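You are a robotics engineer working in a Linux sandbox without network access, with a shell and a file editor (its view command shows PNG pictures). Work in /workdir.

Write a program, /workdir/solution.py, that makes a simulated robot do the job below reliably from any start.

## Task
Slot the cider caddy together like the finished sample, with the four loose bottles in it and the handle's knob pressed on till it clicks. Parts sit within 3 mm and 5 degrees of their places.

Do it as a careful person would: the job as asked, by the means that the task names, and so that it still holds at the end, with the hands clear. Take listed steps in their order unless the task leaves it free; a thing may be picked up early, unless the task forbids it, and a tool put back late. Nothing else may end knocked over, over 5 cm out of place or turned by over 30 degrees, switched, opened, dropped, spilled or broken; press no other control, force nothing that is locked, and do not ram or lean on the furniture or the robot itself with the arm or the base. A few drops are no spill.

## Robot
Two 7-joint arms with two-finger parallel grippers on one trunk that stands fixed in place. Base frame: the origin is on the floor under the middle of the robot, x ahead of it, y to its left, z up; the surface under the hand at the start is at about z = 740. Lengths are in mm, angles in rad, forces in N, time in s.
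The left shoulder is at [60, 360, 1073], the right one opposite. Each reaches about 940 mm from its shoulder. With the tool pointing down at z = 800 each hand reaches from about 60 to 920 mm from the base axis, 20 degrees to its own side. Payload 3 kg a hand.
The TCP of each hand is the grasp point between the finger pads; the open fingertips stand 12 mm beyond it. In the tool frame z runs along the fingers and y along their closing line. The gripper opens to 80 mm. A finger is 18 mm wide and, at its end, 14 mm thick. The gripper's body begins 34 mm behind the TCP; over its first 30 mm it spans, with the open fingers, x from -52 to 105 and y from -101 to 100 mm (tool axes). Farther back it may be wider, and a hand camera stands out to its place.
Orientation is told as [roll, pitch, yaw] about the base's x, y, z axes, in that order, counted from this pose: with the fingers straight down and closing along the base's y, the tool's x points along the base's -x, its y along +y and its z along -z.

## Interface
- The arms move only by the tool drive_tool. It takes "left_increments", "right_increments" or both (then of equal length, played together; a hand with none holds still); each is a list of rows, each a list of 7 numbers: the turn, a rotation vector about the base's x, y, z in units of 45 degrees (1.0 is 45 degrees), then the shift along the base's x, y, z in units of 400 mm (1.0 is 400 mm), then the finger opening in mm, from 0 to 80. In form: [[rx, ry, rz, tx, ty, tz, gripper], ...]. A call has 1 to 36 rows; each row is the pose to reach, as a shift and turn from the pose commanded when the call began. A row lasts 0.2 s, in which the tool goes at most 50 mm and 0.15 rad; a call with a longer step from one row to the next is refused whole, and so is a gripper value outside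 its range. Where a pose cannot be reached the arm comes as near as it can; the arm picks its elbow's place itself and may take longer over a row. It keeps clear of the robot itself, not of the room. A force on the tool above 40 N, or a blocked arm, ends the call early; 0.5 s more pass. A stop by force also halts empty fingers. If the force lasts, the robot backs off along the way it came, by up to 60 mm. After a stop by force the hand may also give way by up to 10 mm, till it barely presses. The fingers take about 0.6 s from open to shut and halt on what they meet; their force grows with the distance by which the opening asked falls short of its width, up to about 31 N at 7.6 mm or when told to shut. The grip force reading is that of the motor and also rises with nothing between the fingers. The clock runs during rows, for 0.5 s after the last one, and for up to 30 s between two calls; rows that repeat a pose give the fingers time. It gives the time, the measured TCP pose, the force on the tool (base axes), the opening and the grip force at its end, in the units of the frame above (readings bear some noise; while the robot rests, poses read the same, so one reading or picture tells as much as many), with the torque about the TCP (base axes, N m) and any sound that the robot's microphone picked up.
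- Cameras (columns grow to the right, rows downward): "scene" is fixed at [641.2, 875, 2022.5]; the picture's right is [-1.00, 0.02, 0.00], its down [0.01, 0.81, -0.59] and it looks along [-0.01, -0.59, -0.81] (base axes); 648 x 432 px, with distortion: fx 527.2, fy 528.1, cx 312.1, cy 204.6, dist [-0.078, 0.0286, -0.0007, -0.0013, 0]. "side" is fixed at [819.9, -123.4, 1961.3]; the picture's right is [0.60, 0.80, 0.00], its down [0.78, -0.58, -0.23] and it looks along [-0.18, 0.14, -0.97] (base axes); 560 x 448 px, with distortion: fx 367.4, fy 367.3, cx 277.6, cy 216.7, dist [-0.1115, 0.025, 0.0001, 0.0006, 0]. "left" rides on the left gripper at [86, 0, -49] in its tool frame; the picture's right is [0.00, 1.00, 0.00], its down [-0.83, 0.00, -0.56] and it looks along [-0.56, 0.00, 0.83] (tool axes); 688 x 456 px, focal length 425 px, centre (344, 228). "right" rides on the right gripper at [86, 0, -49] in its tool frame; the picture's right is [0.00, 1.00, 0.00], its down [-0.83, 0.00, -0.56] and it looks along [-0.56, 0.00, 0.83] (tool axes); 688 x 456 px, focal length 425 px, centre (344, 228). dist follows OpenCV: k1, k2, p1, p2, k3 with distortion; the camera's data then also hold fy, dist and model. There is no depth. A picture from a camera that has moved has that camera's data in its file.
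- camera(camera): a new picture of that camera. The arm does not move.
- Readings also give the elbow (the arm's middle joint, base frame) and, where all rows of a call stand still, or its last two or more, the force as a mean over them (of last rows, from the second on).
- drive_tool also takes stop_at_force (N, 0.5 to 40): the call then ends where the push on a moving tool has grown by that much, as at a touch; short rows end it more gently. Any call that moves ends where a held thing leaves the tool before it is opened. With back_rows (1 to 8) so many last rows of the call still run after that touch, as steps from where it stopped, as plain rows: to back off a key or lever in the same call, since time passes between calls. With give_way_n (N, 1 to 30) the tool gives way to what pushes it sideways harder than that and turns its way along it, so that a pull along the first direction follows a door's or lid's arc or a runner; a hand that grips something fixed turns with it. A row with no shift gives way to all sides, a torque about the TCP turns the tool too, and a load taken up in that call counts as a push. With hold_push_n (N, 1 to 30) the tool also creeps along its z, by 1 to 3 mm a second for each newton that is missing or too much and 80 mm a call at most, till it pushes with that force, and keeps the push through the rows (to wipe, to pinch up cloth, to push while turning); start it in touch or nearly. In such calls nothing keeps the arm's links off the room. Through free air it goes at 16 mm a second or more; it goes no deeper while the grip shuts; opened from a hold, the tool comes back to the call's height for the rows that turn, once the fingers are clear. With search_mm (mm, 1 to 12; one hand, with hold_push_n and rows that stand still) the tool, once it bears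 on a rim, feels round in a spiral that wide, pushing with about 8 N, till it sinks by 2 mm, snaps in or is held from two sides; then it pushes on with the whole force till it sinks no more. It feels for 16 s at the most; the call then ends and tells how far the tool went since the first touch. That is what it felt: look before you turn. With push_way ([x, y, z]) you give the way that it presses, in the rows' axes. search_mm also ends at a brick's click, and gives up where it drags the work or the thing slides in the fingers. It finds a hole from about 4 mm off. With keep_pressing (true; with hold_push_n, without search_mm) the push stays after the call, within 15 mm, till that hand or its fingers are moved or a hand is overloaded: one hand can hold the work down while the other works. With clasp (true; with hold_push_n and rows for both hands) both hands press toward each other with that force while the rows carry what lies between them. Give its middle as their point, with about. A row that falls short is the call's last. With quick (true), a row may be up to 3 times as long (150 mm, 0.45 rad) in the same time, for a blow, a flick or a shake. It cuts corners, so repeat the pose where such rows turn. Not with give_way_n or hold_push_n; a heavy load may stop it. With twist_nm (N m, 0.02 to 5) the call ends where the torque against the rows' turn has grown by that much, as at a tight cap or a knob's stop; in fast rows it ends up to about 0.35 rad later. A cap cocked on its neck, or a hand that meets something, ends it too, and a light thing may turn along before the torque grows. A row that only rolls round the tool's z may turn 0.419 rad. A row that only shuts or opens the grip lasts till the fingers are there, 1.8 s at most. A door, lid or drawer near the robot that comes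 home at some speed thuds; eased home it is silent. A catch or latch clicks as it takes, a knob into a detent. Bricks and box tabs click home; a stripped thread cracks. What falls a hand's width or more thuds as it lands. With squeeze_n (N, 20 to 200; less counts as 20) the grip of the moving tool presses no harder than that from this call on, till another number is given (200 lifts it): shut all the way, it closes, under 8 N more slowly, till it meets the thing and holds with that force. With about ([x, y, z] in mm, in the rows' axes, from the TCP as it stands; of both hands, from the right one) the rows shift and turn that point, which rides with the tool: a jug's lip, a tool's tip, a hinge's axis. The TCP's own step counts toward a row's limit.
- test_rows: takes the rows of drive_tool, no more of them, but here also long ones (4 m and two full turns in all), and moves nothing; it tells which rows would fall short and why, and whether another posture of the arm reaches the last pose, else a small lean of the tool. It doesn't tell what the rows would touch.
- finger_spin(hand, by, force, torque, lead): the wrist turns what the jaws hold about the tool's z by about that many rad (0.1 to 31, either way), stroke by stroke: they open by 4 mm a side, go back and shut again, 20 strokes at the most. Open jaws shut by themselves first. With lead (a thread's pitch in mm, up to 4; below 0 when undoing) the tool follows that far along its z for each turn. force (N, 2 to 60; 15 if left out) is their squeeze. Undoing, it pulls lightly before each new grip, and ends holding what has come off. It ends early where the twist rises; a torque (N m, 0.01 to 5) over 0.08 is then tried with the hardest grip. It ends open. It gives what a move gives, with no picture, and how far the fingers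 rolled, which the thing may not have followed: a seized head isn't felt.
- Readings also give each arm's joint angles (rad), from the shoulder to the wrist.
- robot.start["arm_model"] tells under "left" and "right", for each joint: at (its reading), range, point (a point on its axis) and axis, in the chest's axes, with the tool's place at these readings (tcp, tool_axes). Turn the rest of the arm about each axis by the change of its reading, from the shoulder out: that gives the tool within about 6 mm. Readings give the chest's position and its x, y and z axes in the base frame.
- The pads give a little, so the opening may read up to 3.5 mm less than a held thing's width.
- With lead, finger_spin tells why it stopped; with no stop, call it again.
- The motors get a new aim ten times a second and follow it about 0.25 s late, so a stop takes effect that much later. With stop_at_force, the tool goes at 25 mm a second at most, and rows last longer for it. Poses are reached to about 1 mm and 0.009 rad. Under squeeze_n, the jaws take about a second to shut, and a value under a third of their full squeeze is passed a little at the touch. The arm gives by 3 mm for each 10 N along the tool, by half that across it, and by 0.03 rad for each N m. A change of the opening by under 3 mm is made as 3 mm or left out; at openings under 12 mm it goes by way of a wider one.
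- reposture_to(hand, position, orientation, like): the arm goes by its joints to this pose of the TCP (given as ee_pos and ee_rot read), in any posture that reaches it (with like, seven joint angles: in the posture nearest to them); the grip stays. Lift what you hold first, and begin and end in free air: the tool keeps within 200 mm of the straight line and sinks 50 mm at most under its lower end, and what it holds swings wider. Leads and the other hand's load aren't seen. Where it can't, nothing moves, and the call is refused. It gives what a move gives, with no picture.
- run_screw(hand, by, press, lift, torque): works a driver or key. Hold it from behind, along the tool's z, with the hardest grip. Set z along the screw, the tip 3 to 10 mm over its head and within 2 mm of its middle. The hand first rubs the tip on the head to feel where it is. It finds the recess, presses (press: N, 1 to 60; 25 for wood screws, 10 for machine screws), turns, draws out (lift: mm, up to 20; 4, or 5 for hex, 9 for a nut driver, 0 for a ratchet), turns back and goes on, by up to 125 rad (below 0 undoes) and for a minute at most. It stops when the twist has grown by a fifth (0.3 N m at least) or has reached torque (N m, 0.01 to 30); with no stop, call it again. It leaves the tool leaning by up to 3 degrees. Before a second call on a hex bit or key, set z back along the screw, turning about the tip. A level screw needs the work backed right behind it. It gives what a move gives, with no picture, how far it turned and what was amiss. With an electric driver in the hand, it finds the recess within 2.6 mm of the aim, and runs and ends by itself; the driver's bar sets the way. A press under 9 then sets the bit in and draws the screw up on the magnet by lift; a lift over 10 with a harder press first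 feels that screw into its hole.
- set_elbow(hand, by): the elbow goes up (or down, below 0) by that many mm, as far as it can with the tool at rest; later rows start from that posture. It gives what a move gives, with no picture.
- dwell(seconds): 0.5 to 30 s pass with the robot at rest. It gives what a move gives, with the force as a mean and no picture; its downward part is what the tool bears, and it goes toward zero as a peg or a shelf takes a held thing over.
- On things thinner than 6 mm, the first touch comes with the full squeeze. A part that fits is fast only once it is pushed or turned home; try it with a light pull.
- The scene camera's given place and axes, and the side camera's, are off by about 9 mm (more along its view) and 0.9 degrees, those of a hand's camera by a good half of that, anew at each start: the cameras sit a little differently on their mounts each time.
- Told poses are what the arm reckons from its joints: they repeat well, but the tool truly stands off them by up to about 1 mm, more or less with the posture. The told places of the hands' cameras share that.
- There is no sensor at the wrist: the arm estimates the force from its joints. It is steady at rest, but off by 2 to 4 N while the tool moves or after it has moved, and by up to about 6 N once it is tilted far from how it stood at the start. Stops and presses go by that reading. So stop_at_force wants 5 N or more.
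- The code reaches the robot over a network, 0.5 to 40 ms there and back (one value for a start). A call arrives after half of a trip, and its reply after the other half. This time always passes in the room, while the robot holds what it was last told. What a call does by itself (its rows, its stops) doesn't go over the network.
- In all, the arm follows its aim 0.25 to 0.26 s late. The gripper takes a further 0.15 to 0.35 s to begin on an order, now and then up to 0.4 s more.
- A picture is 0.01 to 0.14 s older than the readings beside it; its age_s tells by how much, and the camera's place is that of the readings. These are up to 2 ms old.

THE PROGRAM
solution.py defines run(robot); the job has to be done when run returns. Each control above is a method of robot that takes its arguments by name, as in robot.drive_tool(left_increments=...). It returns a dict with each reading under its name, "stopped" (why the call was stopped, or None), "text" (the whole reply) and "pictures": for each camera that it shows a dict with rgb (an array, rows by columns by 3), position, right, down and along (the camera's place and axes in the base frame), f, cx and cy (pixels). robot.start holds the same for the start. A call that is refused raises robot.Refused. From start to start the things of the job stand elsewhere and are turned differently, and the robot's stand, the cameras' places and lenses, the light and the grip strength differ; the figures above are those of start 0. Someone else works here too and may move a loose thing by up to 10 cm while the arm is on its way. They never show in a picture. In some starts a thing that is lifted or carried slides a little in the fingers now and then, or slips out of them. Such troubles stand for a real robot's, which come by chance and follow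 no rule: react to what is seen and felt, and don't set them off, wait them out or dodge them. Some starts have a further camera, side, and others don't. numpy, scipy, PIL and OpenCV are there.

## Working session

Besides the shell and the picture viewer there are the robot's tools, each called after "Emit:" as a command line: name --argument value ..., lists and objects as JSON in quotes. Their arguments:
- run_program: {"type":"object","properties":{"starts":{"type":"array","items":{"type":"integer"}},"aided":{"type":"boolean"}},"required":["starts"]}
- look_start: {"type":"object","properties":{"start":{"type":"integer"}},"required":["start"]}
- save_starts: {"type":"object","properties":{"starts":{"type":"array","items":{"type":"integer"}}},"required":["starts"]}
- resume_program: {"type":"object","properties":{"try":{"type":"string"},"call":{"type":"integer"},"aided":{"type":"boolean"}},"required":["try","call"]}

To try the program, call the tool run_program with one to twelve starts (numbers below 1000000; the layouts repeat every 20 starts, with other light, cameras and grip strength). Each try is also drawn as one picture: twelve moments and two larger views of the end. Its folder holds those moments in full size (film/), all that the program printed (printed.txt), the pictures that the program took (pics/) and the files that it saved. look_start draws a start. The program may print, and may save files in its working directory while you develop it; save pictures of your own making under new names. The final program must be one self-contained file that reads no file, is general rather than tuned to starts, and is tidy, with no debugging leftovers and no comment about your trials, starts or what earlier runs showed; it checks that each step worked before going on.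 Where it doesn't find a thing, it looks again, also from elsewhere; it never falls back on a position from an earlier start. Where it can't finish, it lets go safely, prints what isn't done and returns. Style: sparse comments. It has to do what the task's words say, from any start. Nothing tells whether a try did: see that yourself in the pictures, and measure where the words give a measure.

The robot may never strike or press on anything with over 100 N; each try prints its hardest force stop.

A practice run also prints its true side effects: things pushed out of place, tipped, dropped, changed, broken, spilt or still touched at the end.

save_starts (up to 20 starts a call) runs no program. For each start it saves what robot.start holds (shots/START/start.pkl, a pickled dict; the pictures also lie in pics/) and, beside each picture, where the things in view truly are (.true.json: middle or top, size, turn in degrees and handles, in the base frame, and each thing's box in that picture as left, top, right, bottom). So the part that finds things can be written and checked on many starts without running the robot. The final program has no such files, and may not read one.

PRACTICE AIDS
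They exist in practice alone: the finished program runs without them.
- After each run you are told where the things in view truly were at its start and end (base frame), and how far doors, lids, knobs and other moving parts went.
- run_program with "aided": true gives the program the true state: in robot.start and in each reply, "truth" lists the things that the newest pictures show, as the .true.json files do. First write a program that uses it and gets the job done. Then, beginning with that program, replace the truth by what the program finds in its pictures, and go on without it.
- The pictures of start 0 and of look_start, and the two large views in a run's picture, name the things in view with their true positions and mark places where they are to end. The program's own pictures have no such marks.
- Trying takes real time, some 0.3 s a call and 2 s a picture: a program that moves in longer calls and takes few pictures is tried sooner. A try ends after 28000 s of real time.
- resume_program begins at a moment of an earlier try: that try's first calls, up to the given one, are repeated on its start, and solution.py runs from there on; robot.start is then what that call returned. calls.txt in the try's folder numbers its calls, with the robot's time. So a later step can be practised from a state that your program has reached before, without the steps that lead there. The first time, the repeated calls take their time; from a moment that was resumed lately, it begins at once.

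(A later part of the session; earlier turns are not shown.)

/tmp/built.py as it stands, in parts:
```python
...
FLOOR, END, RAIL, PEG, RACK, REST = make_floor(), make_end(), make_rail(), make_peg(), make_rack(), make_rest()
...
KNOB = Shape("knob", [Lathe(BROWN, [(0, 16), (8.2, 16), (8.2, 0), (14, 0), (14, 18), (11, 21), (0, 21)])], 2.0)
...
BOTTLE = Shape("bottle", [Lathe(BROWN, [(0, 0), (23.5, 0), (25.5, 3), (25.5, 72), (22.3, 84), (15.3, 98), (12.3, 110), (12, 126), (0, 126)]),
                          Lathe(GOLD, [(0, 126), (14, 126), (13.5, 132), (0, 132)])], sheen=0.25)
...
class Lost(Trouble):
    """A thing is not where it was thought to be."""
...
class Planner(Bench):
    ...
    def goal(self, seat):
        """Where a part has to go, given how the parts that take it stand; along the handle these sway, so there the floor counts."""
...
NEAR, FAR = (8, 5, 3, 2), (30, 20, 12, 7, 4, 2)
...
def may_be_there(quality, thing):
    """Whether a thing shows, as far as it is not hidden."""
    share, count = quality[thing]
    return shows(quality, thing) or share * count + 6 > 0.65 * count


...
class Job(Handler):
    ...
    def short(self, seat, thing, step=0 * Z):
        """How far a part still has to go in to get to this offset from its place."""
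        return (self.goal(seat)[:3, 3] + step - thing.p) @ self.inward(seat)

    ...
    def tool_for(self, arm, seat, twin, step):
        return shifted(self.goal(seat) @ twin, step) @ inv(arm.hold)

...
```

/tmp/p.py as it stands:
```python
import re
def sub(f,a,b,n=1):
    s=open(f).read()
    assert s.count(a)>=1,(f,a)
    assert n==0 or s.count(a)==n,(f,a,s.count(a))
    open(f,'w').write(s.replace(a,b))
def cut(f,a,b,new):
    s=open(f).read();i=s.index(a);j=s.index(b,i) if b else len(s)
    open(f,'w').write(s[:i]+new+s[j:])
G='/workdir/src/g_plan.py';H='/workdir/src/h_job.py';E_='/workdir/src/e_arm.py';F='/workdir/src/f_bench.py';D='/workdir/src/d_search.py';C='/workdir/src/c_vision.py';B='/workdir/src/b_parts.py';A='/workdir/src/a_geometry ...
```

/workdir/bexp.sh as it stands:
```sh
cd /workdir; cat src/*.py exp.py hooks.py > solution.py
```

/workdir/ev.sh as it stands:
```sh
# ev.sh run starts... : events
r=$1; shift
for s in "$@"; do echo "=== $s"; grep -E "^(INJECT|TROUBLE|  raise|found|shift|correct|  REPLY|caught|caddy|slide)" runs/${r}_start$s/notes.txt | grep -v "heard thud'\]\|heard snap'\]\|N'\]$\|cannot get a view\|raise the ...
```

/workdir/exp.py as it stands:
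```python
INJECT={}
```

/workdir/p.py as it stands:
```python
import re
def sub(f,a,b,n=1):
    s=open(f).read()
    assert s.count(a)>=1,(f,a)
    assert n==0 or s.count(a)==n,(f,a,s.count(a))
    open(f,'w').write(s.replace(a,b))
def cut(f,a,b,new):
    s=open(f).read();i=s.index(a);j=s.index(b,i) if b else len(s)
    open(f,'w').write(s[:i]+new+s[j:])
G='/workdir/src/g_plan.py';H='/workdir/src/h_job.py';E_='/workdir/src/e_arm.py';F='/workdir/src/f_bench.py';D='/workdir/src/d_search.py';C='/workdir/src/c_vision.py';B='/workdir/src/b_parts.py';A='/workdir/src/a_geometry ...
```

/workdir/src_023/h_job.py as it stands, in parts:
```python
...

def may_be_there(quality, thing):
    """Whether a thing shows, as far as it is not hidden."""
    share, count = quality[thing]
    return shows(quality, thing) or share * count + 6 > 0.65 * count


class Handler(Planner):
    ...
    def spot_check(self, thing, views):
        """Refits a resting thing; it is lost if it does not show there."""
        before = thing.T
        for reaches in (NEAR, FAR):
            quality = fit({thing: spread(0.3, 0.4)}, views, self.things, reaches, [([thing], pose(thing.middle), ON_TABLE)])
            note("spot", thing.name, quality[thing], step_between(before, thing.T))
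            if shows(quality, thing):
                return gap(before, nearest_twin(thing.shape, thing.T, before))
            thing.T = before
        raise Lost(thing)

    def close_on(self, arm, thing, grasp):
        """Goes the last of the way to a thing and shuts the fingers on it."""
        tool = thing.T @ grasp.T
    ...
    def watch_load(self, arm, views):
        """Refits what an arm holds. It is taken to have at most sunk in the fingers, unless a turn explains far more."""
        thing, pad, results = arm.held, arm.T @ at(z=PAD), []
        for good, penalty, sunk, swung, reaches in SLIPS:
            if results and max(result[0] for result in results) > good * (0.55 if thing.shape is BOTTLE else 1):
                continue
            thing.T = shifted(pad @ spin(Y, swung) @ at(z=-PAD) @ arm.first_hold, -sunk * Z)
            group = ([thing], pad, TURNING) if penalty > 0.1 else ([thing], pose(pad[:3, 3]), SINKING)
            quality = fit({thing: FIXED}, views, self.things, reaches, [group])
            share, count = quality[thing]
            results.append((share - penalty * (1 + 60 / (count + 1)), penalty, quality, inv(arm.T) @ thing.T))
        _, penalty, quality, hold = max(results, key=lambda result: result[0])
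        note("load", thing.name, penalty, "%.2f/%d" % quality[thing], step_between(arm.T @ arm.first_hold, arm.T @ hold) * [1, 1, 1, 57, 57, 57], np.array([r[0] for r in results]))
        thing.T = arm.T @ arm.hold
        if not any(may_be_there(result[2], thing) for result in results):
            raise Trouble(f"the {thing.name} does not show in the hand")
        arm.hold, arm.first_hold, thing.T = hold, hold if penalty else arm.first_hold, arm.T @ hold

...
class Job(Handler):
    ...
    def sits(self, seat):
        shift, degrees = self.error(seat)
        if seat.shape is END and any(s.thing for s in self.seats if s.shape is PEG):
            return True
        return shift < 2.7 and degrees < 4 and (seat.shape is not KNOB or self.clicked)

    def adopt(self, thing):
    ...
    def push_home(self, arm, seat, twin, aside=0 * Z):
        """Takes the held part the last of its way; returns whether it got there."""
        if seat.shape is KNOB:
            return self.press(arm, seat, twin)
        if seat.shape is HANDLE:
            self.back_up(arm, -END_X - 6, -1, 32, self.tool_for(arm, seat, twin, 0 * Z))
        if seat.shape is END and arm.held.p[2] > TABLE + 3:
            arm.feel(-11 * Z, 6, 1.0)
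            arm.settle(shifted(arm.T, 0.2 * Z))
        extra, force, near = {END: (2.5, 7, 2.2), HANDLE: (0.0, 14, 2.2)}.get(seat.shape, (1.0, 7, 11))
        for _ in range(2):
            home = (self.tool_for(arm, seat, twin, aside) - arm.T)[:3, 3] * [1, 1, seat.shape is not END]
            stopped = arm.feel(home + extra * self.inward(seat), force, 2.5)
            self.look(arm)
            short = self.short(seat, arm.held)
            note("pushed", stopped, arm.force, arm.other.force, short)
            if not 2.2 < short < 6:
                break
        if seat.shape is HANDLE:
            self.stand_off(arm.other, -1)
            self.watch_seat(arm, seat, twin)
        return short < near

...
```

```bash
cd /workdir && cat > q.py <<'EOF'
from p import *
sub(H,'''        return shift < 2.7 and degrees < 4 and (seat.shape is not KNOB or self.clicked)
''','''        if seat.shape is KNOB and not (self.clicked and abs(self.short(seat, seat.thing)) < 1.7):
            return False
        return shift < (2.0 if seat.shape is BOTTLE else 2.7) and degrees < 4
''')
sub(H,'''            home = (self.tool_for(arm, seat, twin, aside) - arm.T)[:3, 3] * [1, 1, seat.shape is not END]
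''','''            home = (self.goal(seat)[:3, 3] + aside - arm.held.p) * [1, 1, seat.shape is not END]
''')
sub(H,'''def may_be_there(quality, thing):''','''def may_be_there(quality, thing, bar=0.65):''')
sub(H,'''share * count + 6 > 0.65 * count''','''share * count + 6 > bar * count''')
sub(H,'''may_be_there(result[2], thing) for''','''may_be_there(result[2], thing, 0.45) for''')
EOF
python3 q.py; cat mkres.py; ls runs/023_start32/*.meta | tail -2; cat er.py | cut -c1-200 | head
```

```text
import sys,pickle,glob,os,numpy as np
run,st,tag,exp=int(sys.argv[1]),int(sys.argv[2]),sys.argv[3],sys.argv[4]
d=f'/workdir/runs/{run:03d}_start{st}/'
w=pickle.load(open(d+tag+'.pkl','rb'))
if os.path.exists(d+tag+'.meta'): meta=pickle.load(open(d+tag+'.meta','rb'))
else:
    log=pickle.load(open(d+'log.pkl','rb'));meta=dict(calls=len(log)-1,start={k:log[0][2][k] for k in('arm_model','chest position','chest axes')})
def plain(x):
    if isinstance(x,dict): return {k:plain(v) for k,v in x.items()}
    if isinstance(x,(list,tuple)): return [plain(v) for v in x]
    return x.tolist() if hasattr(x,'tolist') else x
src=''.join(open(f).read() for f in sorted(glob.glob('/workdir/src/*.py')))
open('/workdir/solution.py','w').write(src+'\nSTATE='+repr(plain((w,meta)))+'\n'+open(exp).read()+open('/workdir/hooks.py').read())
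print('call',meta['calls'])
runs/023_start32/s18.meta
runs/023_start32/s19.meta
def run(robot):
    job = restore(robot,STATE)
    try:
        job.build()
    except (Trouble, Stuck) as reason:
        print(f"Cannot go on: {reason}.")
    job.withdraw()
    job.report()
```

```bash
cd /workdir && sed -i 's/^    job = restore(robot,STATE)/    job = restore(robot,STATE); job.clicked=bool(job.seats[-1].thing)/' er.py && python3 mkres.py 23 32 s19 er.py; grep -n "^--- step 19" runs/023_start32/notes.txt
```

```text
call 715
259:--- step 19 call 715 pic 200 cpu 171
```

Emit:
resume_program --try "runs/023_start32" --call 715 --aided true

```text
start 32: the program ran to its end; ended at 1386 s after 117 calls; force stops 0; side effects: none; picture: runs/024_start32/film.png
truly, at the start (base frame, mm): caddy floor middle [656.0, 69.0, 754.0], turned 82.0 degrees; caddy divider middle [654.0, 271.0, 778.0], turned 6.0 degrees; caddy divider middle [764.0, -145.0, 778.0], turned -19.0 degrees; caddy end middle [642.0, 380.0, 849.0], turned 6.0 degrees; locking peg middle [438.0, 52.0, 766.0], turned -26.0 degrees; caddy rail middle [648.0, 325.0, 773.0], turned 6.0 degrees; caddy end middle [728.0, -249.0, 849.0], turned -19.0 degrees; locking peg middle [734.0, -323.0, 766.0], turned 36.0 degrees; caddy rail middle [746.0, -197.0, 773.0], turned -19.0 degrees; pear cider bottle middle [893.0, 377.0, 806.0], turned -64.0 degrees; pear cider bottle middle [602.0, 469.0, 806.0], turned -103.0 degrees; pear cider bottle middle [398.0, -245.0, 806.0], turned -126.0 degrees; pear cider bottle middle [819.0, -342.0, 806.0], turned -5.0 degrees; caddy handle middle [501.0, 195.0, 764.0], turned 14.0 degrees; handle knob middle [656.0, -343.0, 751.0], turned 23.0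 degrees; key holder middle [500.0, -190.0, 755.0], turned -90.0 degrees
truly, at the end (base frame, mm): caddy floor middle [622.0, 6.0, 754.0], turned 74.0 degrees; caddy divider middle [622.0, 6.0, 798.0], turned -106.0 degrees; caddy divider middle [622.0, 6.0, 798.0], turned -16.0 degrees; caddy end middle [643.0, 75.0, 841.0], turned -16.0 degrees; locking peg middle [647.0, 92.0, 770.0], turned 164.0 degrees; caddy rail middle [689.0, -13.0, 815.0], turned -106.0 degrees; caddy end middle [602.0, -63.0, 841.0], turned -16.0 degrees; caddy rail middle [556.0, 25.0, 815.0], turned 74.0 degrees; pear cider bottle middle [645.0, -38.0, 834.0], turned 158.0 degrees; pear cider bottle middle [599.0, 48.0, 834.0], turned 120.0 degrees; pear cider bottle middle [580.0, -18.0, 834.0], turned -69.0 degrees; pear cider bottle middle [667.0, 31.0, 834.0], turned 125.0 degrees; caddy handle middle [622.0, 7.0, 919.0], turned -16.0 degrees; handle knob middle [596.0, -79.0, 919.0], turned 164.0 degrees
Setback: the knob is not where it was.
The knob clicked home.
```

```bash
cd /workdir && cut -c1-200 runs/024_start32/notes.txt | sed 's/divider//g' | head -50; python3 te.py 24 32
```

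```text
--- step 1 call 715 pic 0 cpu 2
watch 0.90 floor 0.80/242 [ 0.8  0.  -0.1  0.1  0.   0.1] floor 0.80/242 [ 0.8  0.  -0.1  0.1  0.   0.1] end 0.93/707 [ 0.1 -1.3 -0.3  0.1  0.   0.1] end 0.88/672 [-0.4 -1.   0.  -0.1  0.2 -0.1] peg 0
inspect lower  0.6/0.1 upper  0.5/0.2 end 0.3/0.1 end 1.1/0.6 peg 0.8/0.6 peg 0.9/0.7 rail 0.4/0.2 rail 1.0/0.2 bottle 1.2/0.1 bottle 2.1/0.2 bottle 0.8/0.2 bottle 1.3/0.0 handle 2.4/0.5
correct bottle [2.07 0.16] 14
--- step 2 call 732 pic 4 cpu 7
correct bottle [2.07 0.16] 14
--- step 3 call 732 pic 4 cpu 9
correct knob [2.02 0.26] 4.099068310209134
spot knob [ 0.8 50. ] [-0.18 -0.24  0.42  0.01 -0.01  0.  ]
spot knob [ 0.54 54.  ] [-0.26 -0.19  0.63 -0.   -0.    0.  ]
spot knob [ 0.54 54.  ] [-0.26 -0.19  0.63 -0.   -0.    0.  ]
  raise the knob is not where it was ['advance', 'correct', 'take_hold', 'w', 'spot_check', '__init__']
TROUBLE the knob is not where it was
hunt 1 knob [596.8  -77.47 919.64] pics [6, 7, 8, 9] call 755
  guess 0.39 0.93 -0.5 [597.1  -78.37 919.95] [ 1. -0.  0.]
  guess 0.38 0.93 -0.5 [597.04 -78.41 920.  ] [ 1. -0.  0.]
  guess 0.43 0.92 -0.5 [597.11 -78.41 919.94] [ 1. -0.  0.]
  guess 0.41 0.87 -1.0 [597.18 -78.21 919.83] [ 1.   -0.    0.05]
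  guess 0.41 0.7 -0.5 [597.38 -77.31 920.29] [ 1.   -0.   -0.03]
  guess 0.37 0.51 -1.5 [596.79 -78.62 920.27] [ 0.98 -0.    0.19]
  guess 0.37 0.54 -7.8 [597.94 -76.83 919.18] [ 0.98 -0.    0.18]
  guess 0.37 0.53 -5.5 [597.27 -76.48 919.97] [0.8 0.  0.6]
  guess 0.37 0.47 -1.4 [597.05 -76.41 919.88] [1.   0.   0.07]
  guess 0.36 0.6 -4.0 [596.82 -77.88 920.11] [ 0.94  0.   -0.33]
found knob 0.94 [597.14 -77.81 919.98] [ 1. -0.  0.]
watch 0.92 floor 0.87/330 [-0.3 -0.3 -0.2  0.2  0.   0.1] floor 0.87/330 [-0.3 -0.3 -0.2  0.2  0.   0.1] end 0.89/787 [-0.6 -0.1 -0.4 -0.1 -0.1  0. ] end 0.95/1069 [-0.5  0.4 -0.   0.1 -0.  -0.1] peg 
review floor 0.87/330 end 0.89/787 end 0.95/1069 peg 0.96/28 peg 0.96/241 rail 0.92/683 rail 0.96/516 handle 0.86/561 knob 0.98/266 bottle 0.83/443 bottle 0.83/380 bottle 0.77/360 bottle 0.77/265 rack
--- step 4 call 763 pic 12 cpu 20
watch 0.90 floor 0.80/249 [ 0.3  0.  -0.2  0.1  0.  -0. ] floor 0.80/249 [ 0.3  0.  -0.2  0.1  0.  -0. ] end 0.92/707 [ 0.3 -0.  -0.1  0.1 -0.1  0. ] end 0.87/674 [ 0.1 -0.4 -0.3 -0.  -0.1  0.1] peg 0
inspect lower  0.6/0.1 upper  0.4/0.2 end 0.3/0.2 end 1.1/0.6 peg 1.0/0.9 peg 0.9/0.8 rail 0.4/0.2 rail 1.0/0.2 bottle 1.2/0.2 bottle 2.2/0.2 bottle 0.6/0.3 bottle 1.4/0.1 handle 2.4/0.5
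correct knob [2.11 0.18] 5.499592935435372
spot knob [ 0.94 50.  ] [-0.29 -0.56  1.62 -0.02 -0.   -0.  ]
spot knob [ 0.78 50.  ] [ 0.12  0.17 -0.48  0.   -0.   -0.  ]
grip knob 27.2 [ 0.16  0.29 -0.26  0.   -0.   -0.  ]
watch 0.88 floor 0.35/96 [-0.6  0.3 -0.2  0.1  0.   0. ]
load knob 0.0 0.95/55 [ 0.37 -0.22 -0.18 -0.    0.06 -0.  ] [0.95 0.33 0.28 0.19 0.15]
watch 0.91 floor 0.85/20 [ 0.1  0.2 -0.1  0.   0.  -0. ]
load knob 0.0 0.53/15 [ 0.35 -0.32  0.01  0.   -0.03  0.  ] [ 0.53 -0.13 -0.11 -0.1  -0.13 -0.18 -0.18 -0.28 -0.28 -0.52 -0.79 -0.53
 -0.62]
backed up 180 12 [-0.08  0.18 -0.01 -0.    0.   -0.  ]
watch 0.90 floor 0.43/87 [-0.6 -0.1 -0.6 -0.  -0.   0.1] knob 0.98/91 [-1.3 -0.9  0.8  0.3  0.1 -0. ]
placed knob [0.97 0.23] [-0.14  0.91  0.15 -0.22  0.06 -0.02]
--- step 5 call 813 pic 24 cpu 28
watch 0.86 floor 0.49/308 [ 1.  -0.1 -0.2  0.   0.  -0.2] floor 0.49/308 [ 1.  -0.1 -0.2  0.   0.  -0.2] end 0.90/661 [-0.2 -0.5 -0.4  0.2  0.  -0. ] end 0.94/716 [-0.1 -0.9 -0.1 -0.1  0.  -0.2] peg 0
inspect lower  0.6/0.1 upper  0.4/0.2 end 0.3/0.2 end 0.1/0.0 peg 0.9/1.0 peg 1.0/0.9 rail 0.7/0.1 rail 0.8/0.1 bottle 0.9/0.2 bottle 2.0/0.3 bottle 0.8/0.3 bottle 1.3/0.1 handle 1.1/0.1
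118 end(-0.2 -1.2 -0.2) t0 end(0.5 0.2 -0.2) t0 rail(0.1 -0.5 0.0) t0 rail(0.2 -0.4 0.0) t0 divi(0.0 0.0 0.0) t0 divi(0.0 0.0 0.0) t0 peg(0.7 -0.3 1.0) t0 peg(0.3 0.6 1.0) t0 bott(-0.8 -1.1 0.0) t0 bott(1.6 -1.6 0.0) t0 bott(0.2 -1.0 0.0) t0 bott(-1.2 0.6 0.0) t0 hand(0.2 0.3 -1.0) t0 knob(0.0 1.6 -1.0) t0
```

```bash
cd /workdir && cat > q.py <<'EOF'
from p import *
sub(H,'''            thing.T = before
        raise Lost(thing)
''','''            thing.T = before
            if reaches is NEAR and may_be_there(quality, thing, 0.55):
                return 0.0, 0.0
        raise Lost(thing)
''')
EOF
python3 q.py; echo "INJECT={FLOOR:.1,LOWER:.25,UPPER:.25,END:.45,RAIL:.25,PEG:.1,BOTTLE:.08,HANDLE:.2,KNOB:.1}" > exp.py; sh bexp.sh; rm -rf src_025; cp -r src src_025; python3 -c "import solution"
```

```text
(no output)
```

Emit:
run_program --starts '[33,37,38,39,24,27]' --aided true

```text
start 33: the program ran to its end; ended at 661 s after 357 calls; force stops 0; side effects: none; picture: runs/025_start33/film.png
truly, at the start (base frame, mm): caddy floor middle [697.0, 68.0, 754.0], turned -3.0 degrees; caddy divider middle [723.0, 207.0, 778.0], turned 10.0 degrees; caddy divider middle [744.0, -76.0, 778.0], turned -5.0 degrees; caddy end middle [704.0, 315.0, 849.0], turned 10.0 degrees; locking peg middle [776.0, -251.0, 766.0], turned -88.0 degrees; caddy rail middle [713.0, 261.0, 773.0], turned 10.0 degrees; caddy end middle [734.0, -186.0, 849.0], turned -5.0 degrees; locking peg middle [490.0, 49.0, 766.0], turned 61.0 degrees; caddy rail middle [739.0, -131.0, 773.0], turned -5.0 degrees; pear cider bottle middle [760.0, 422.0, 806.0], turned 96.0 degrees; pear cider bottle middle [587.0, 487.0, 806.0], turned -3.0 degrees; pear cider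 bottle middle [513.0, -349.0, 806.0], turned -171.0 degrees; pear cider bottle middle [562.0, -455.0, 806.0], turned 97.0 degrees; caddy handle middle [529.0, 247.0, 764.0], turned 19.0 degrees; handle knob middle [632.0, -280.0, 751.0], turned 138.0 degrees; handle rest middle [531.0, 247.0, 752.0], turned -71.0 degrees
truly, at the end (base frame, mm): caddy floor middle [606.0, 40.0, 754.0], turned -130.0 degrees; caddy divider middle [580.0, 61.0, 772.0], turned -129.0 degrees; caddy divider middle [689.0, 14.0, 766.0], turned 138.0 degrees; caddy end middle [704.0, 315.0, 849.0], turned 10.0 degrees; locking peg middle [776.0, -251.0, 766.0], turned -88.0 degrees; caddy rail middle [713.0, 261.0, 773.0], turned 10.0 degrees; caddy end middle [734.0, -186.0, 849.0], turned -5.0 degrees; locking peg middle [684.0, -391.0, 766.0], turned -120.0 degrees; caddy rail middle [739.0, -131.0, 773.0], turned -5.0 degrees; pear cider bottle middle [760.0, 422.0, 806.0], turned 96.0 degrees; pear cider bottle middle [587.0, 487.0, 806.0], turned -3.0 degrees; pear cider bottle middle [513.0, -349.0, 806.0], turned -171.0 degrees; pear cider bottle middle [562.0, -455.0, 806.0], turned 97.0 degrees; caddy handle middle [529.0, 247.0, 764.0], turned 19.0 degrees; handle knob middle [632.0, -280.0, 751.0], turned 138.0 degrees
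Setback: the upper divider slipped out of the fingers.
Cannot go on: the lower divider cannot be found.
Not done: one lower divider is not in the caddy.
Not done: one upper divider is not in the caddy.
Not done: one end is not in the caddy.
Not done: one end is not in the caddy.
Not done: one peg is not in the caddy.
Not done: one peg is not in the caddy.
Not done: one rail is not in the caddy.
Not done: one rail is not in the caddy.
Not done: one bottle is not in the caddy.
Not done: one bottle is not in the caddy.
Not done: one bottle is not in the caddy.
Not done: one bottle is not in the caddy.
Not done: one handle is not in the caddy.
Not done: one knob is not in the caddy.
Not done: the knob has not clicked home.

start 37: the program ran to its end; ended at 1358 s after 647 calls; force stops 0; side effects: none; picture: runs/025_start37/film.png
truly, at the start (base frame, mm): caddy floor middle [575.0, 40.0, 754.0], turned 176.0 degrees; caddy divider middle [811.0, 211.0, 778.0], turned 20.0 degrees; caddy divider middle [709.0, -175.0, 778.0], turned 7.0 degrees; caddy end middle [772.0, 314.0, 849.0], turned 20.0 degrees; locking peg middle [843.0, -326.0, 766.0], turned -22.0 degrees; caddy rail middle [791.0, 262.0, 773.0], turned 20.0 degrees; caddy end middle [723.0, -284.0, 849.0], turned 7.0 degrees; locking peg middle [618.0, -336.0, 766.0], turned 96.0 degrees; caddy rail middle [716.0, -230.0, 773.0], turned 7.0 degrees; pear cider bottle middle [640.0, 429.0, 806.0], turned -124.0 degrees; pear cider bottle middle [876.0, 453.0, 806.0], turned 110.0 degrees; pear cider bottle middle [852.0, -404.0, 806.0], turned -20.0 degrees; pear cider bottle middle [547.0, -371.0, 806.0], turned -166.0 degrees; caddy handle middle [589.0, 278.0, 764.0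], turned -3.0 degrees; handle knob middle [493.0, -196.0, 751.0], turned -171.0 degrees; handle rest middle [590.0, 277.0, 752.0], turned -93.0 degrees
truly, at the end (base frame, mm): caddy floor middle [548.0, 24.0, 754.0], turned 91.0 degrees; caddy divider middle [549.0, 25.0, 798.0], turned -90.0 degrees; caddy divider middle [550.0, 24.0, 798.0], turned 1.0 degrees; caddy end middle [691.0, 124.0, 746.0], turned 1.0 degrees; locking peg middle [527.0, -488.0, 766.0], turned -22.0 degrees; caddy rail middle [798.0, 300.0, 773.0], turned 28.0 degrees; caddy end middle [549.0, -48.0, 841.0], turned 1.0 degrees; locking peg middle [623.0, -524.0, 766.0], turned -83.0 degrees; caddy rail middle [716.0, -230.0, 773.0], turned 7.0 degrees; pear cider bottle middle [640.0, 429.0, 806.0], turned -124.0 degrees; pear cider bottle middle [876.0, 453.0, 806.0], turned 110.0 degrees; pear cider bottle middle [744.0, -524.0, 806.0], turned -35.0 degrees; pear cider bottle middle [547.0, -371.0, 806.0], turned -166.0 degrees; caddy handle middle [562.0, 276.0, 764.0], turned -15.0 degrees; handle knob middle [493.0, -196.0, 751.0], turned -171.0 degrees
Setback: the floor slipped out of the fingers.
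Setback: the upper divider slipped out of the fingers.
Setback: the end slipped out of the fingers.
Setback: the end is not where it was.
Cannot go on: no way to bring the end to its place.
Not done: one end is not in the caddy.
Not done: one peg is not in the caddy.
Not done: one peg is not in the caddy.
Not done: one rail is not in the caddy.
Not done: one rail is not in the caddy.
Not done: one bottle is not in the caddy.
Not done: one bottle is not in the caddy.
Not done: one bottle is not in the caddy.
Not done: one bottle is not in the caddy.
Not done: one handle is not in the caddy.
Not done: one knob is not in the caddy.
Not done: the knob has not clicked home.

start 38: the program ran to its end; ended at 1820 s after 1031 calls; force stops 0; side effects: none; picture: runs/025_start38/film.png
truly, at the start (base frame, mm): caddy floor middle [621.0, 35.0, 754.0], turned -98.0 degrees; caddy divider middle [738.0, 240.0, 778.0], turned 4.0 degrees; caddy divider middle [691.0, -139.0, 778.0], turned -12.0 degrees; caddy end middle [730.0, 350.0, 849.0], turned 4.0 degrees; locking peg middle [478.0, 31.0, 766.0], turned -80.0 degrees; caddy rail middle [734.0, 295.0, 773.0], turned 4.0 degrees; caddy end middle [669.0, -247.0, 849.0], turned -12.0 degrees; locking peg middle [462.0, -97.0, 766.0], turned -149.0 degrees; caddy rail middle [680.0, -193.0, 773.0], turned -12.0 degrees; pear cider bottle middle [700.0, 499.0, 806.0], turned 94.0 degrees; pear cider bottle middle [541.0, 455.0, 806.0], turned 108.0 degrees; pear cider bottle middle [551.0, -355.0, 806.0], turned 114.0 degrees; pear cider bottle middle [661.0, -472.0, 806.0], turned -150.0 degrees; caddy handle middle [445.0, 175.0, 764.0], turned 5.0 degrees; handle knob middle [499.0,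 -25.0, 751.0], turned -172.0 degrees; handle rest middle [446.0, 175.0, 752.0], turned -85.0 degrees
truly, at the end (base frame, mm): caddy floor middle [594.0, 60.0, 754.0], turned -98.0 degrees; caddy divider middle [594.0, 59.0, 798.0], turned -98.0 degrees; caddy divider middle [594.0, 59.0, 798.0], turned 172.0 degrees; caddy end middle [604.0, 131.0, 841.0], turned -8.0 degrees; locking peg middle [581.0, -28.0, 770.0], turned -9.0 degrees; caddy rail middle [526.0, 69.0, 815.0], turned -98.0 degrees; caddy end middle [583.0, -11.0, 841.0], turned -8.0 degrees; locking peg middle [607.0, 148.0, 770.0], turned 173.0 degrees; caddy rail middle [662.0, 50.0, 815.0], turned 82.0 degrees; pear cider bottle middle [565.0, 99.0, 834.0], turned -37.0 degrees; pear cider bottle middle [632.0, 90.0, 834.0], turned 11.0 degrees; pear cider bottle middle [622.0, 20.0, 834.0], turned -167.0 degrees; pear cider bottle middle [555.0, 32.0, 834.0], turned -39.0 degrees; caddy handle middle [593.0, 62.0, 919.0], turned -8.0 degrees; handle knob middle [581.0, -28.0, 919.0], turned 172.0 degrees
Setback: the floor slipped out of the fingers.
Setback: the upper divider slipped out of the fingers.
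Setback: the end slipped out of the fingers.
Setback: the end slipped out of the fingers.
Setback: the rail slipped out of the fingers.
The knob clicked home.

start 39: the program ran to its end; ended at 1545 s after 898 calls; force stops 0; side effects: none; picture: runs/025_start39/film.png
truly, at the start (base frame, mm): caddy floor middle [578.0, 127.0, 754.0], turned -117.0 degrees; caddy divider middle [784.0, 350.0, 778.0], turned 30.0 degrees; caddy divider middle [781.0, -67.0, 778.0], turned -11.0 degrees; caddy end middle [729.0, 446.0, 849.0], turned 30.0 degrees; locking peg middle [552.0, -207.0, 766.0], turned -95.0 degrees; caddy rail middle [757.0, 398.0, 773.0], turned 30.0 degrees; caddy end middle [760.0, -175.0, 849.0], turned -11.0 degrees; locking peg middle [480.0, -77.0, 766.0], turned 133.0 degrees; caddy rail middle [770.0, -121.0, 773.0], turned -11.0 degrees; pear cider bottle middle [839.0, 545.0, 806.0], turned -72.0 degrees; pear cider bottle middle [690.0, 612.0, 806.0], turned -99.0 degrees; pear cider bottle middle [686.0, -286.0, 806.0], turned -51.0 degrees; pear cider bottle middle [804.0, -297.0, 806.0], turned 5.0 degrees; caddy handle middle [519.0, 398.0, 764.0], turned -14.0 degrees; handle knob middle [642.0, -371.0, 751.0], turned 141.0 degrees; key holder middle [550.0, -90.0, 755.0], turned -90.0 degrees
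truly, at the end (base frame, mm): caddy floor middle [591.0, 160.0, 754.0], turned -98.0 degrees; caddy divider middle [591.0, 162.0, 798.0], turned -98.0 degrees; caddy divider middle [591.0, 161.0, 798.0], turned 172.0 degrees; caddy end middle [600.0, 232.0, 841.0], turned -8.0 degrees; locking peg middle [603.0, 249.0, 770.0], turned 172.0 degrees; caddy rail middle [659.0, 151.0, 815.0], turned -98.0 degrees; caddy end middle [580.0, 89.0, 841.0], turned -8.0 degrees; locking peg middle [578.0, 71.0, 770.0], turned 172.0 degrees; caddy rail middle [522.0, 170.0, 815.0], turned 82.0 degrees; pear cider bottle middle [630.0, 190.0, 834.0], turned -19.0 degrees; pear cider bottle middle [562.0, 198.0, 834.0], turned 119.0 degrees; pear cider bottle middle [620.0, 121.0, 834.0], turned -164.0 degrees; pear cider bottle middle [552.0, 131.0, 834.0], turned 100.0 degrees; caddy handle middle [590.0, 162.0, 919.0], turned -8.0 degrees; handle knob middle [577.0, 73.0, 919.0], turned -8.0 degrees
Setback: the end slipped out of the fingers.
Setback: the bottle slipped out of the fingers.
Setback: the knob slipped out of the fingers.
The knob clicked home.

start 24: the program ran to its end; ended at 869 s after 487 calls; force stops 0; side effects: none; picture: runs/025_start24/film.png
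truly, at the start (base frame, mm): caddy floor middle [553.0, 45.0, 754.0], turned 149.0 degrees; caddy divider middle [780.0, 243.0, 778.0], turned 39.0 degrees; caddy divider middle [645.0, -133.0, 778.0], turned 28.0 degrees; caddy end middle [711.0, 329.0, 849.0], turned 39.0 degrees; locking peg middle [417.0, -170.0, 766.0], turned -74.0 degrees; caddy rail middle [745.0, 286.0, 773.0], turned 39.0 degrees; caddy end middle [697.0, -231.0, 849.0], turned 28.0 degrees; locking peg middle [552.0, -118.0, 766.0], turned -108.0 degrees; caddy rail middle [671.0, -182.0, 773.0], turned 28.0 degrees; pear cider bottle middle [564.0, 444.0, 806.0], turned -107.0 degrees; pear cider bottle middle [763.0, 524.0, 806.0], turned -10.0 degrees; pear cider bottle middle [645.0, -389.0, 806.0], turned -23.0 degrees; pear cider bottle middle [848.0, -350.0, 806.0], turned 97.0 degrees; caddy handle middle [496.0, 289.0, 764.0], turned -8.0 degrees; handle knob middle [775.0, -360.0, 751.0], turned -149.0 degrees; grooved holder middle [671.0, -182.0, 754.0], turned -62.0 degrees
truly, at the end (base frame, mm): caddy floor middle [566.0, 56.0, 754.0], turned 66.0 degrees; caddy divider middle [566.0, 56.0, 798.0], turned 66.0 degrees; caddy divider middle [566.0, 56.0, 798.0], turned -24.0 degrees; caddy end middle [595.0, 122.0, 841.0], turned -24.0 degrees; locking peg middle [417.0, -170.0, 766.0], turned -74.0 degrees; caddy rail middle [745.0, 286.0, 773.0], turned 39.0 degrees; caddy end middle [745.0, -268.0, 772.0], turned 18.0 degrees; locking peg middle [515.0, -355.0, 766.0], turned 73.0 degrees; caddy rail middle [666.0, -176.0, 773.0], turned 26.0 degrees; pear cider bottle middle [564.0, 444.0, 806.0], turned -107.0 degrees; pear cider bottle middle [763.0, 524.0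, 806.0], turned -10.0 degrees; pear cider bottle middle [645.0, -389.0, 806.0], turned -23.0 degrees; pear cider bottle middle [588.0, -511.0, 806.0], turned 162.0 degrees; caddy handle middle [496.0, 289.0, 764.0], turned -8.0 degrees; handle knob middle [768.0, -342.0, 751.0], turned -146.0 degrees
Setback: the end slipped out of the fingers.
Setback: the end is not where it was.
Cannot go on: the knob cannot be found.
Not done: one end is not in the caddy.
Not done: one peg is not in the caddy.
Not done: one peg is not in the caddy.
Not done: one rail is not in the caddy.
Not done: one rail is not in the caddy.
Not done: one bottle is not in the caddy.
Not done: one bottle is not in the caddy.
Not done: one bottle is not in the caddy.
Not done: one bottle is not in the caddy.
Not done: one handle is not in the caddy.
Not done: one knob is not in the caddy.
Not done: the knob has not clicked home.

start 27: the program ran to its end; ended at 1369 s after 828 calls; force stops 0; side effects: none; picture: runs/025_start27/film.png
truly, at the start (base frame, mm): caddy floor middle [576.0, -80.0, 754.0], turned -44.0 degrees; caddy divider middle [714.0, 115.0, 778.0], turned 26.0 degrees; caddy divider middle [665.0, -275.0, 778.0], turned 0.0 degrees; caddy end middle [665.0, 214.0, 849.0], turned 26.0 degrees; locking peg middle [412.0, -40.0, 766.0], turned -34.0 degrees; caddy rail middle [689.0, 165.0, 773.0], turned 26.0 degrees; caddy end middle [665.0, -385.0, 849.0], turned 0.0 degrees; locking peg middle [440.0, -363.0, 766.0], turned -84.0 degrees; caddy rail middle [665.0, -330.0, 773.0], turned 0.0 degrees; pear cider bottle middle [659.0, 372.0, 806.0], turned -127.0 degrees; pear cider bottle middle [558.0, 355.0, 806.0], turned -47.0 degrees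; pear cider bottle middle [625.0, -455.0, 806.0], turned -112.0 degrees; pear cider bottle middle [851.0, -268.0, 806.0], turned -163.0 degrees; caddy handle middle [470.0, 194.0, 764.0], turned -1.0 degrees; handle knob middle [559.0, -241.0, 751.0], turned -127.0 degrees; key holder middle [500.0, -290.0, 755.0], turned -90.0 degrees
truly, at the end (base frame, mm): caddy floor middle [558.0, -47.0, 754.0], turned 90.0 degrees; caddy divider middle [558.0, -48.0, 798.0], turned 90.0 degrees; caddy divider middle [558.0, -47.0, 798.0], turned 0.0 degrees; caddy end middle [558.0, 26.0, 841.0], turned 1.0 degrees; locking peg middle [559.0, -137.0, 770.0], turned 1.0 degrees; caddy rail middle [489.0, -48.0, 815.0], turned -90.0 degrees; caddy end middle [559.0, -119.0, 841.0], turned 1.0 degrees; locking peg middle [557.0, 42.0, 770.0], turned 0.0 degrees; caddy rail middle [628.0, -46.0, 815.0], turned 90.0 degrees; pear cider bottle middle [523.0, -14.0, 834.0], turned 133.0 degrees; pear cider bottle middle [593.0, -14.0, 834.0], turned -122.0 degrees; pear cider bottle middle [523.0, -81.0, 834.0], turned 5.0 degrees; pear cider bottle middle [593.0, -83.0, 834.0], turned 124.0 degrees; caddy handle middle [559.0, -45.0, 919.0], turned 0.0 degrees; handle knob middle [559.0, -135.0, 919.0], turned -180.0 degrees
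The knob clicked home.
```

```bash
cd /workdir; N=22 sh ev.sh 025 33 37 24; N=14 sh ev.sh 025 38 39 | cut -c1-110
```

```text
=== 33
shift peg [ 684. -392.  740.] [0. 0. 1.] right 1.1813508248922022
slide holder [  0. -36.   0.] 3.329297594893442
INJECT upper divider [662.89  23.68 881.62] low 112 call 204
TROUBLE the upper divider slipped out of the fingers
found upper divider 0.89 [689.    14.4  766.26] [-0.35 -0.93 -0.01]
found lower divider 0.21 [378.37  71.12 749.71] [-0.12  0.99  0.02]
  raise no clear way for the left arm ['run', 'build', 'recover', 'find_again', 'tour', 'travel']
  raise no clear way for the left arm ['run', 'build', 'recover', 'find_again', 'tour', 'travel']
  raise no clear way for the right arm ['run', 'build', 'recover', 'find_again', 'tour', 'travel']
  raise no clear way for the right arm ['run', 'build', 'recover', 'find_again', 'tour', 'travel']
found lower divider 0.25 [410.46 607.58 744.  ] [ 0.  1. -0.]
found lower divider 0.29 [408.78 605.46 741.1 ] [ 0.    1.   -0.05]
=== 37
slide holder [  0. -36.   0.] 8.15597327894847
slide rack [-12.57  33.73  -0.06] 0.7621546309676083
INJECT floor [550.65  24.32 778.93] low 25 call 137
TROUBLE the floor slipped out of the fingers
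found floor 0.92 [548.46  22.88 754.  ] [0. 0. 1.]
INJECT upper divider [547.98  22.58 889.59] low 120 call 210
TROUBLE the upper divider slipped out of the fingers
found upper divider 0.86 [550.21  22.86 798.19] [-0.  0.  1.]
INJECT end [706.21 293.43 923.44] low 82 call 251
TROUBLE the end slipped out of the fingers
found end 0.97 [650.88 125.29 765.53] [-0.07  0.99  0.14]
found rest 0.77 [564.08 274.57 752.5 ] [-0.  0.  1.]
found handle 0.9 [563.25 275.53 764.23] [ 1. -0.  0.]
  raise the end is not where it was ['fill', 'pick', 'pick', 'take_hold', 'close_on', '__init__']
TROUBLE the end is not where it was
found end 0.95 [656.03 138.09 747.58] [-0.02  1.   -0.02]
shift end [  6.21 -23.18   0.  ] drag 0
found end 0.97 [662.62 116.39 746.  ] [ 0.  1. -0.]
shift end [  6.21 -23.18   0.  ] drag 0
found end 0.96 [669.12  94.91 746.  ] [0. 1. 0.]
shift peg [ 624. -524.  740.] [0. 0. 1.] right 7.513583853991825
shift bottle [ 744. -524.  740.] [0. 0. 1.] right 1.3805021370244088
=== 24
shift peg [ 516. -356.  740.] [0. 0. 1.] right 1.9467742679101043
INJECT end [ 696.51 -228.88  895.64] low 54 call 256
TROUBLE the end slipped out of the fingers
found end 0.96 [ 762.18 -300.52  769.68] [-0.02  1.   -0.05]
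shift bottle [ 588. -512.  740.] [0. 0. 1.] right 1.5169808236952258
  raise the end is not where it was ['fill', 'pick', 'pick', 'take_hold', 'close_on', '__init__']
TROUBLE the end is not where it was
found end 0.95 [ 745.82 -266.79  771.36] [-0.01  1.   -0.06]
found rail 0.93 [ 666.87 -175.72  772.95] [-0.    0.08  1.  ]
found knob 0.23 [577.45  33.11 782.39] [ 0.96  0.   -0.28]
found knob 0.22 [576.53  33.44 785.01] [0.98 0.   0.18]
  raise no clear way for the left arm ['run', 'build', 'recover', 'find_again', 'tour', 'travel']
  raise no clear way for the left arm ['run', 'build', 'recover', 'find_again', 'tour', 'travel']
  raise no clear way for the right arm ['run', 'build', 'recover', 'find_again', 'tour', 'travel']
  raise no clear way for the right arm ['run', 'build', 'recover', 'find_again', 'tour', 'travel']
found knob 0.23 [576.25  34.44 780.79] [ 1.   -0.    0.09]
=== 38
shift peg [ 492. -488.  740.] [0. 0. 1.] right 1.4440934544676887
shift peg [ 456. -320.  740.] [0. 0. 1.] right 2.0582291214999615
shift knob [ 672. -356.  740.] [0. 0. 1.] right 4.543190641710756
INJECT floor [597.23  56.74 782.67] low 28 call 168
TROUBLE the floor slipped out of the fingers
found floor 0.92 [593.02  60.74 754.  ] [-0.  0.  1.]
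INJECT upper divider [663.61 -83.17 855.45] low 85 call 240
TROUBLE the upper divider slipped out of the fingers
found upper divider 0.92 [643.32 -63.56 744.  ] [0. 1. 0.]
INJECT end [725.25 345.4  955.87] low 114 call 334
TROUBLE the end slipped out of the fingers
found end 0.93 [762.06 333.4  868.63] [-0.  0.  1.]
INJECT end [ 654.47 -239.1   903.33] low 62 call 403
TROUBLE the end slipped out of the fingers
=== 39
INJECT end [ 753.3  -170.08  956.99] low 115 call 240
TROUBLE the end slipped out of the fingers
found end 0.91 [ 772.43 -154.75  868.86] [0. 0. 1.]
INJECT bottle [ 671.93 -244.   1006.11] low 200 call 527
TROUBLE the bottle slipped out of the fingers
found bottle 0.77 [ 684.91 -123.59  765.5 ] [1. 0. 0.]
shift bottle [-21.74 -81.14   0.  ] drag 0
found bottle 0.86 [ 666.01 -203.6   765.5 ] [ 1. -0.  0.]
shift bottle [ 605.13 -234.66  765.5 ] [-1. -0.  0.] right 1.0669468767245185
shift bottle [648. 556. 740.] [0. 0. 1.] left 3.6855479428850537
INJECT knob [585.43 -17.56 866.19] low 109 call 777
TROUBLE the knob slipped out of the fingers
found knob 0.95 [592.38   7.06 750.5 ] [0. 0. 1.]
```

```bash
cd /workdir && ls runs/025_start33/film | tail -4; python3 - <<'EOF'
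from PIL import Image
import glob
ims=[]
for s in (33,37,24):
    im=Image.open(f'/workdir/runs/025_start{s}/film.png');print(im.size)
    w,h=im.size;ims.append(im.crop((0,int(h*0.585),w,h)))
W=ims[0].size[0];out=Image.new('RGB',(W,sum(i.size[1] for i in ims)));y=0
for i in ims: out.paste(i,(0,y));y+=i.size[1]
out.save('/workdir/v/a.png');print(out.size)
EOF
```

```text
08_348s.png
09_431s.png
10_538s.png
11_661s.png
(1280, 1000)
(1280, 1000)
(1280, 1000)
(1280, 1245)
```

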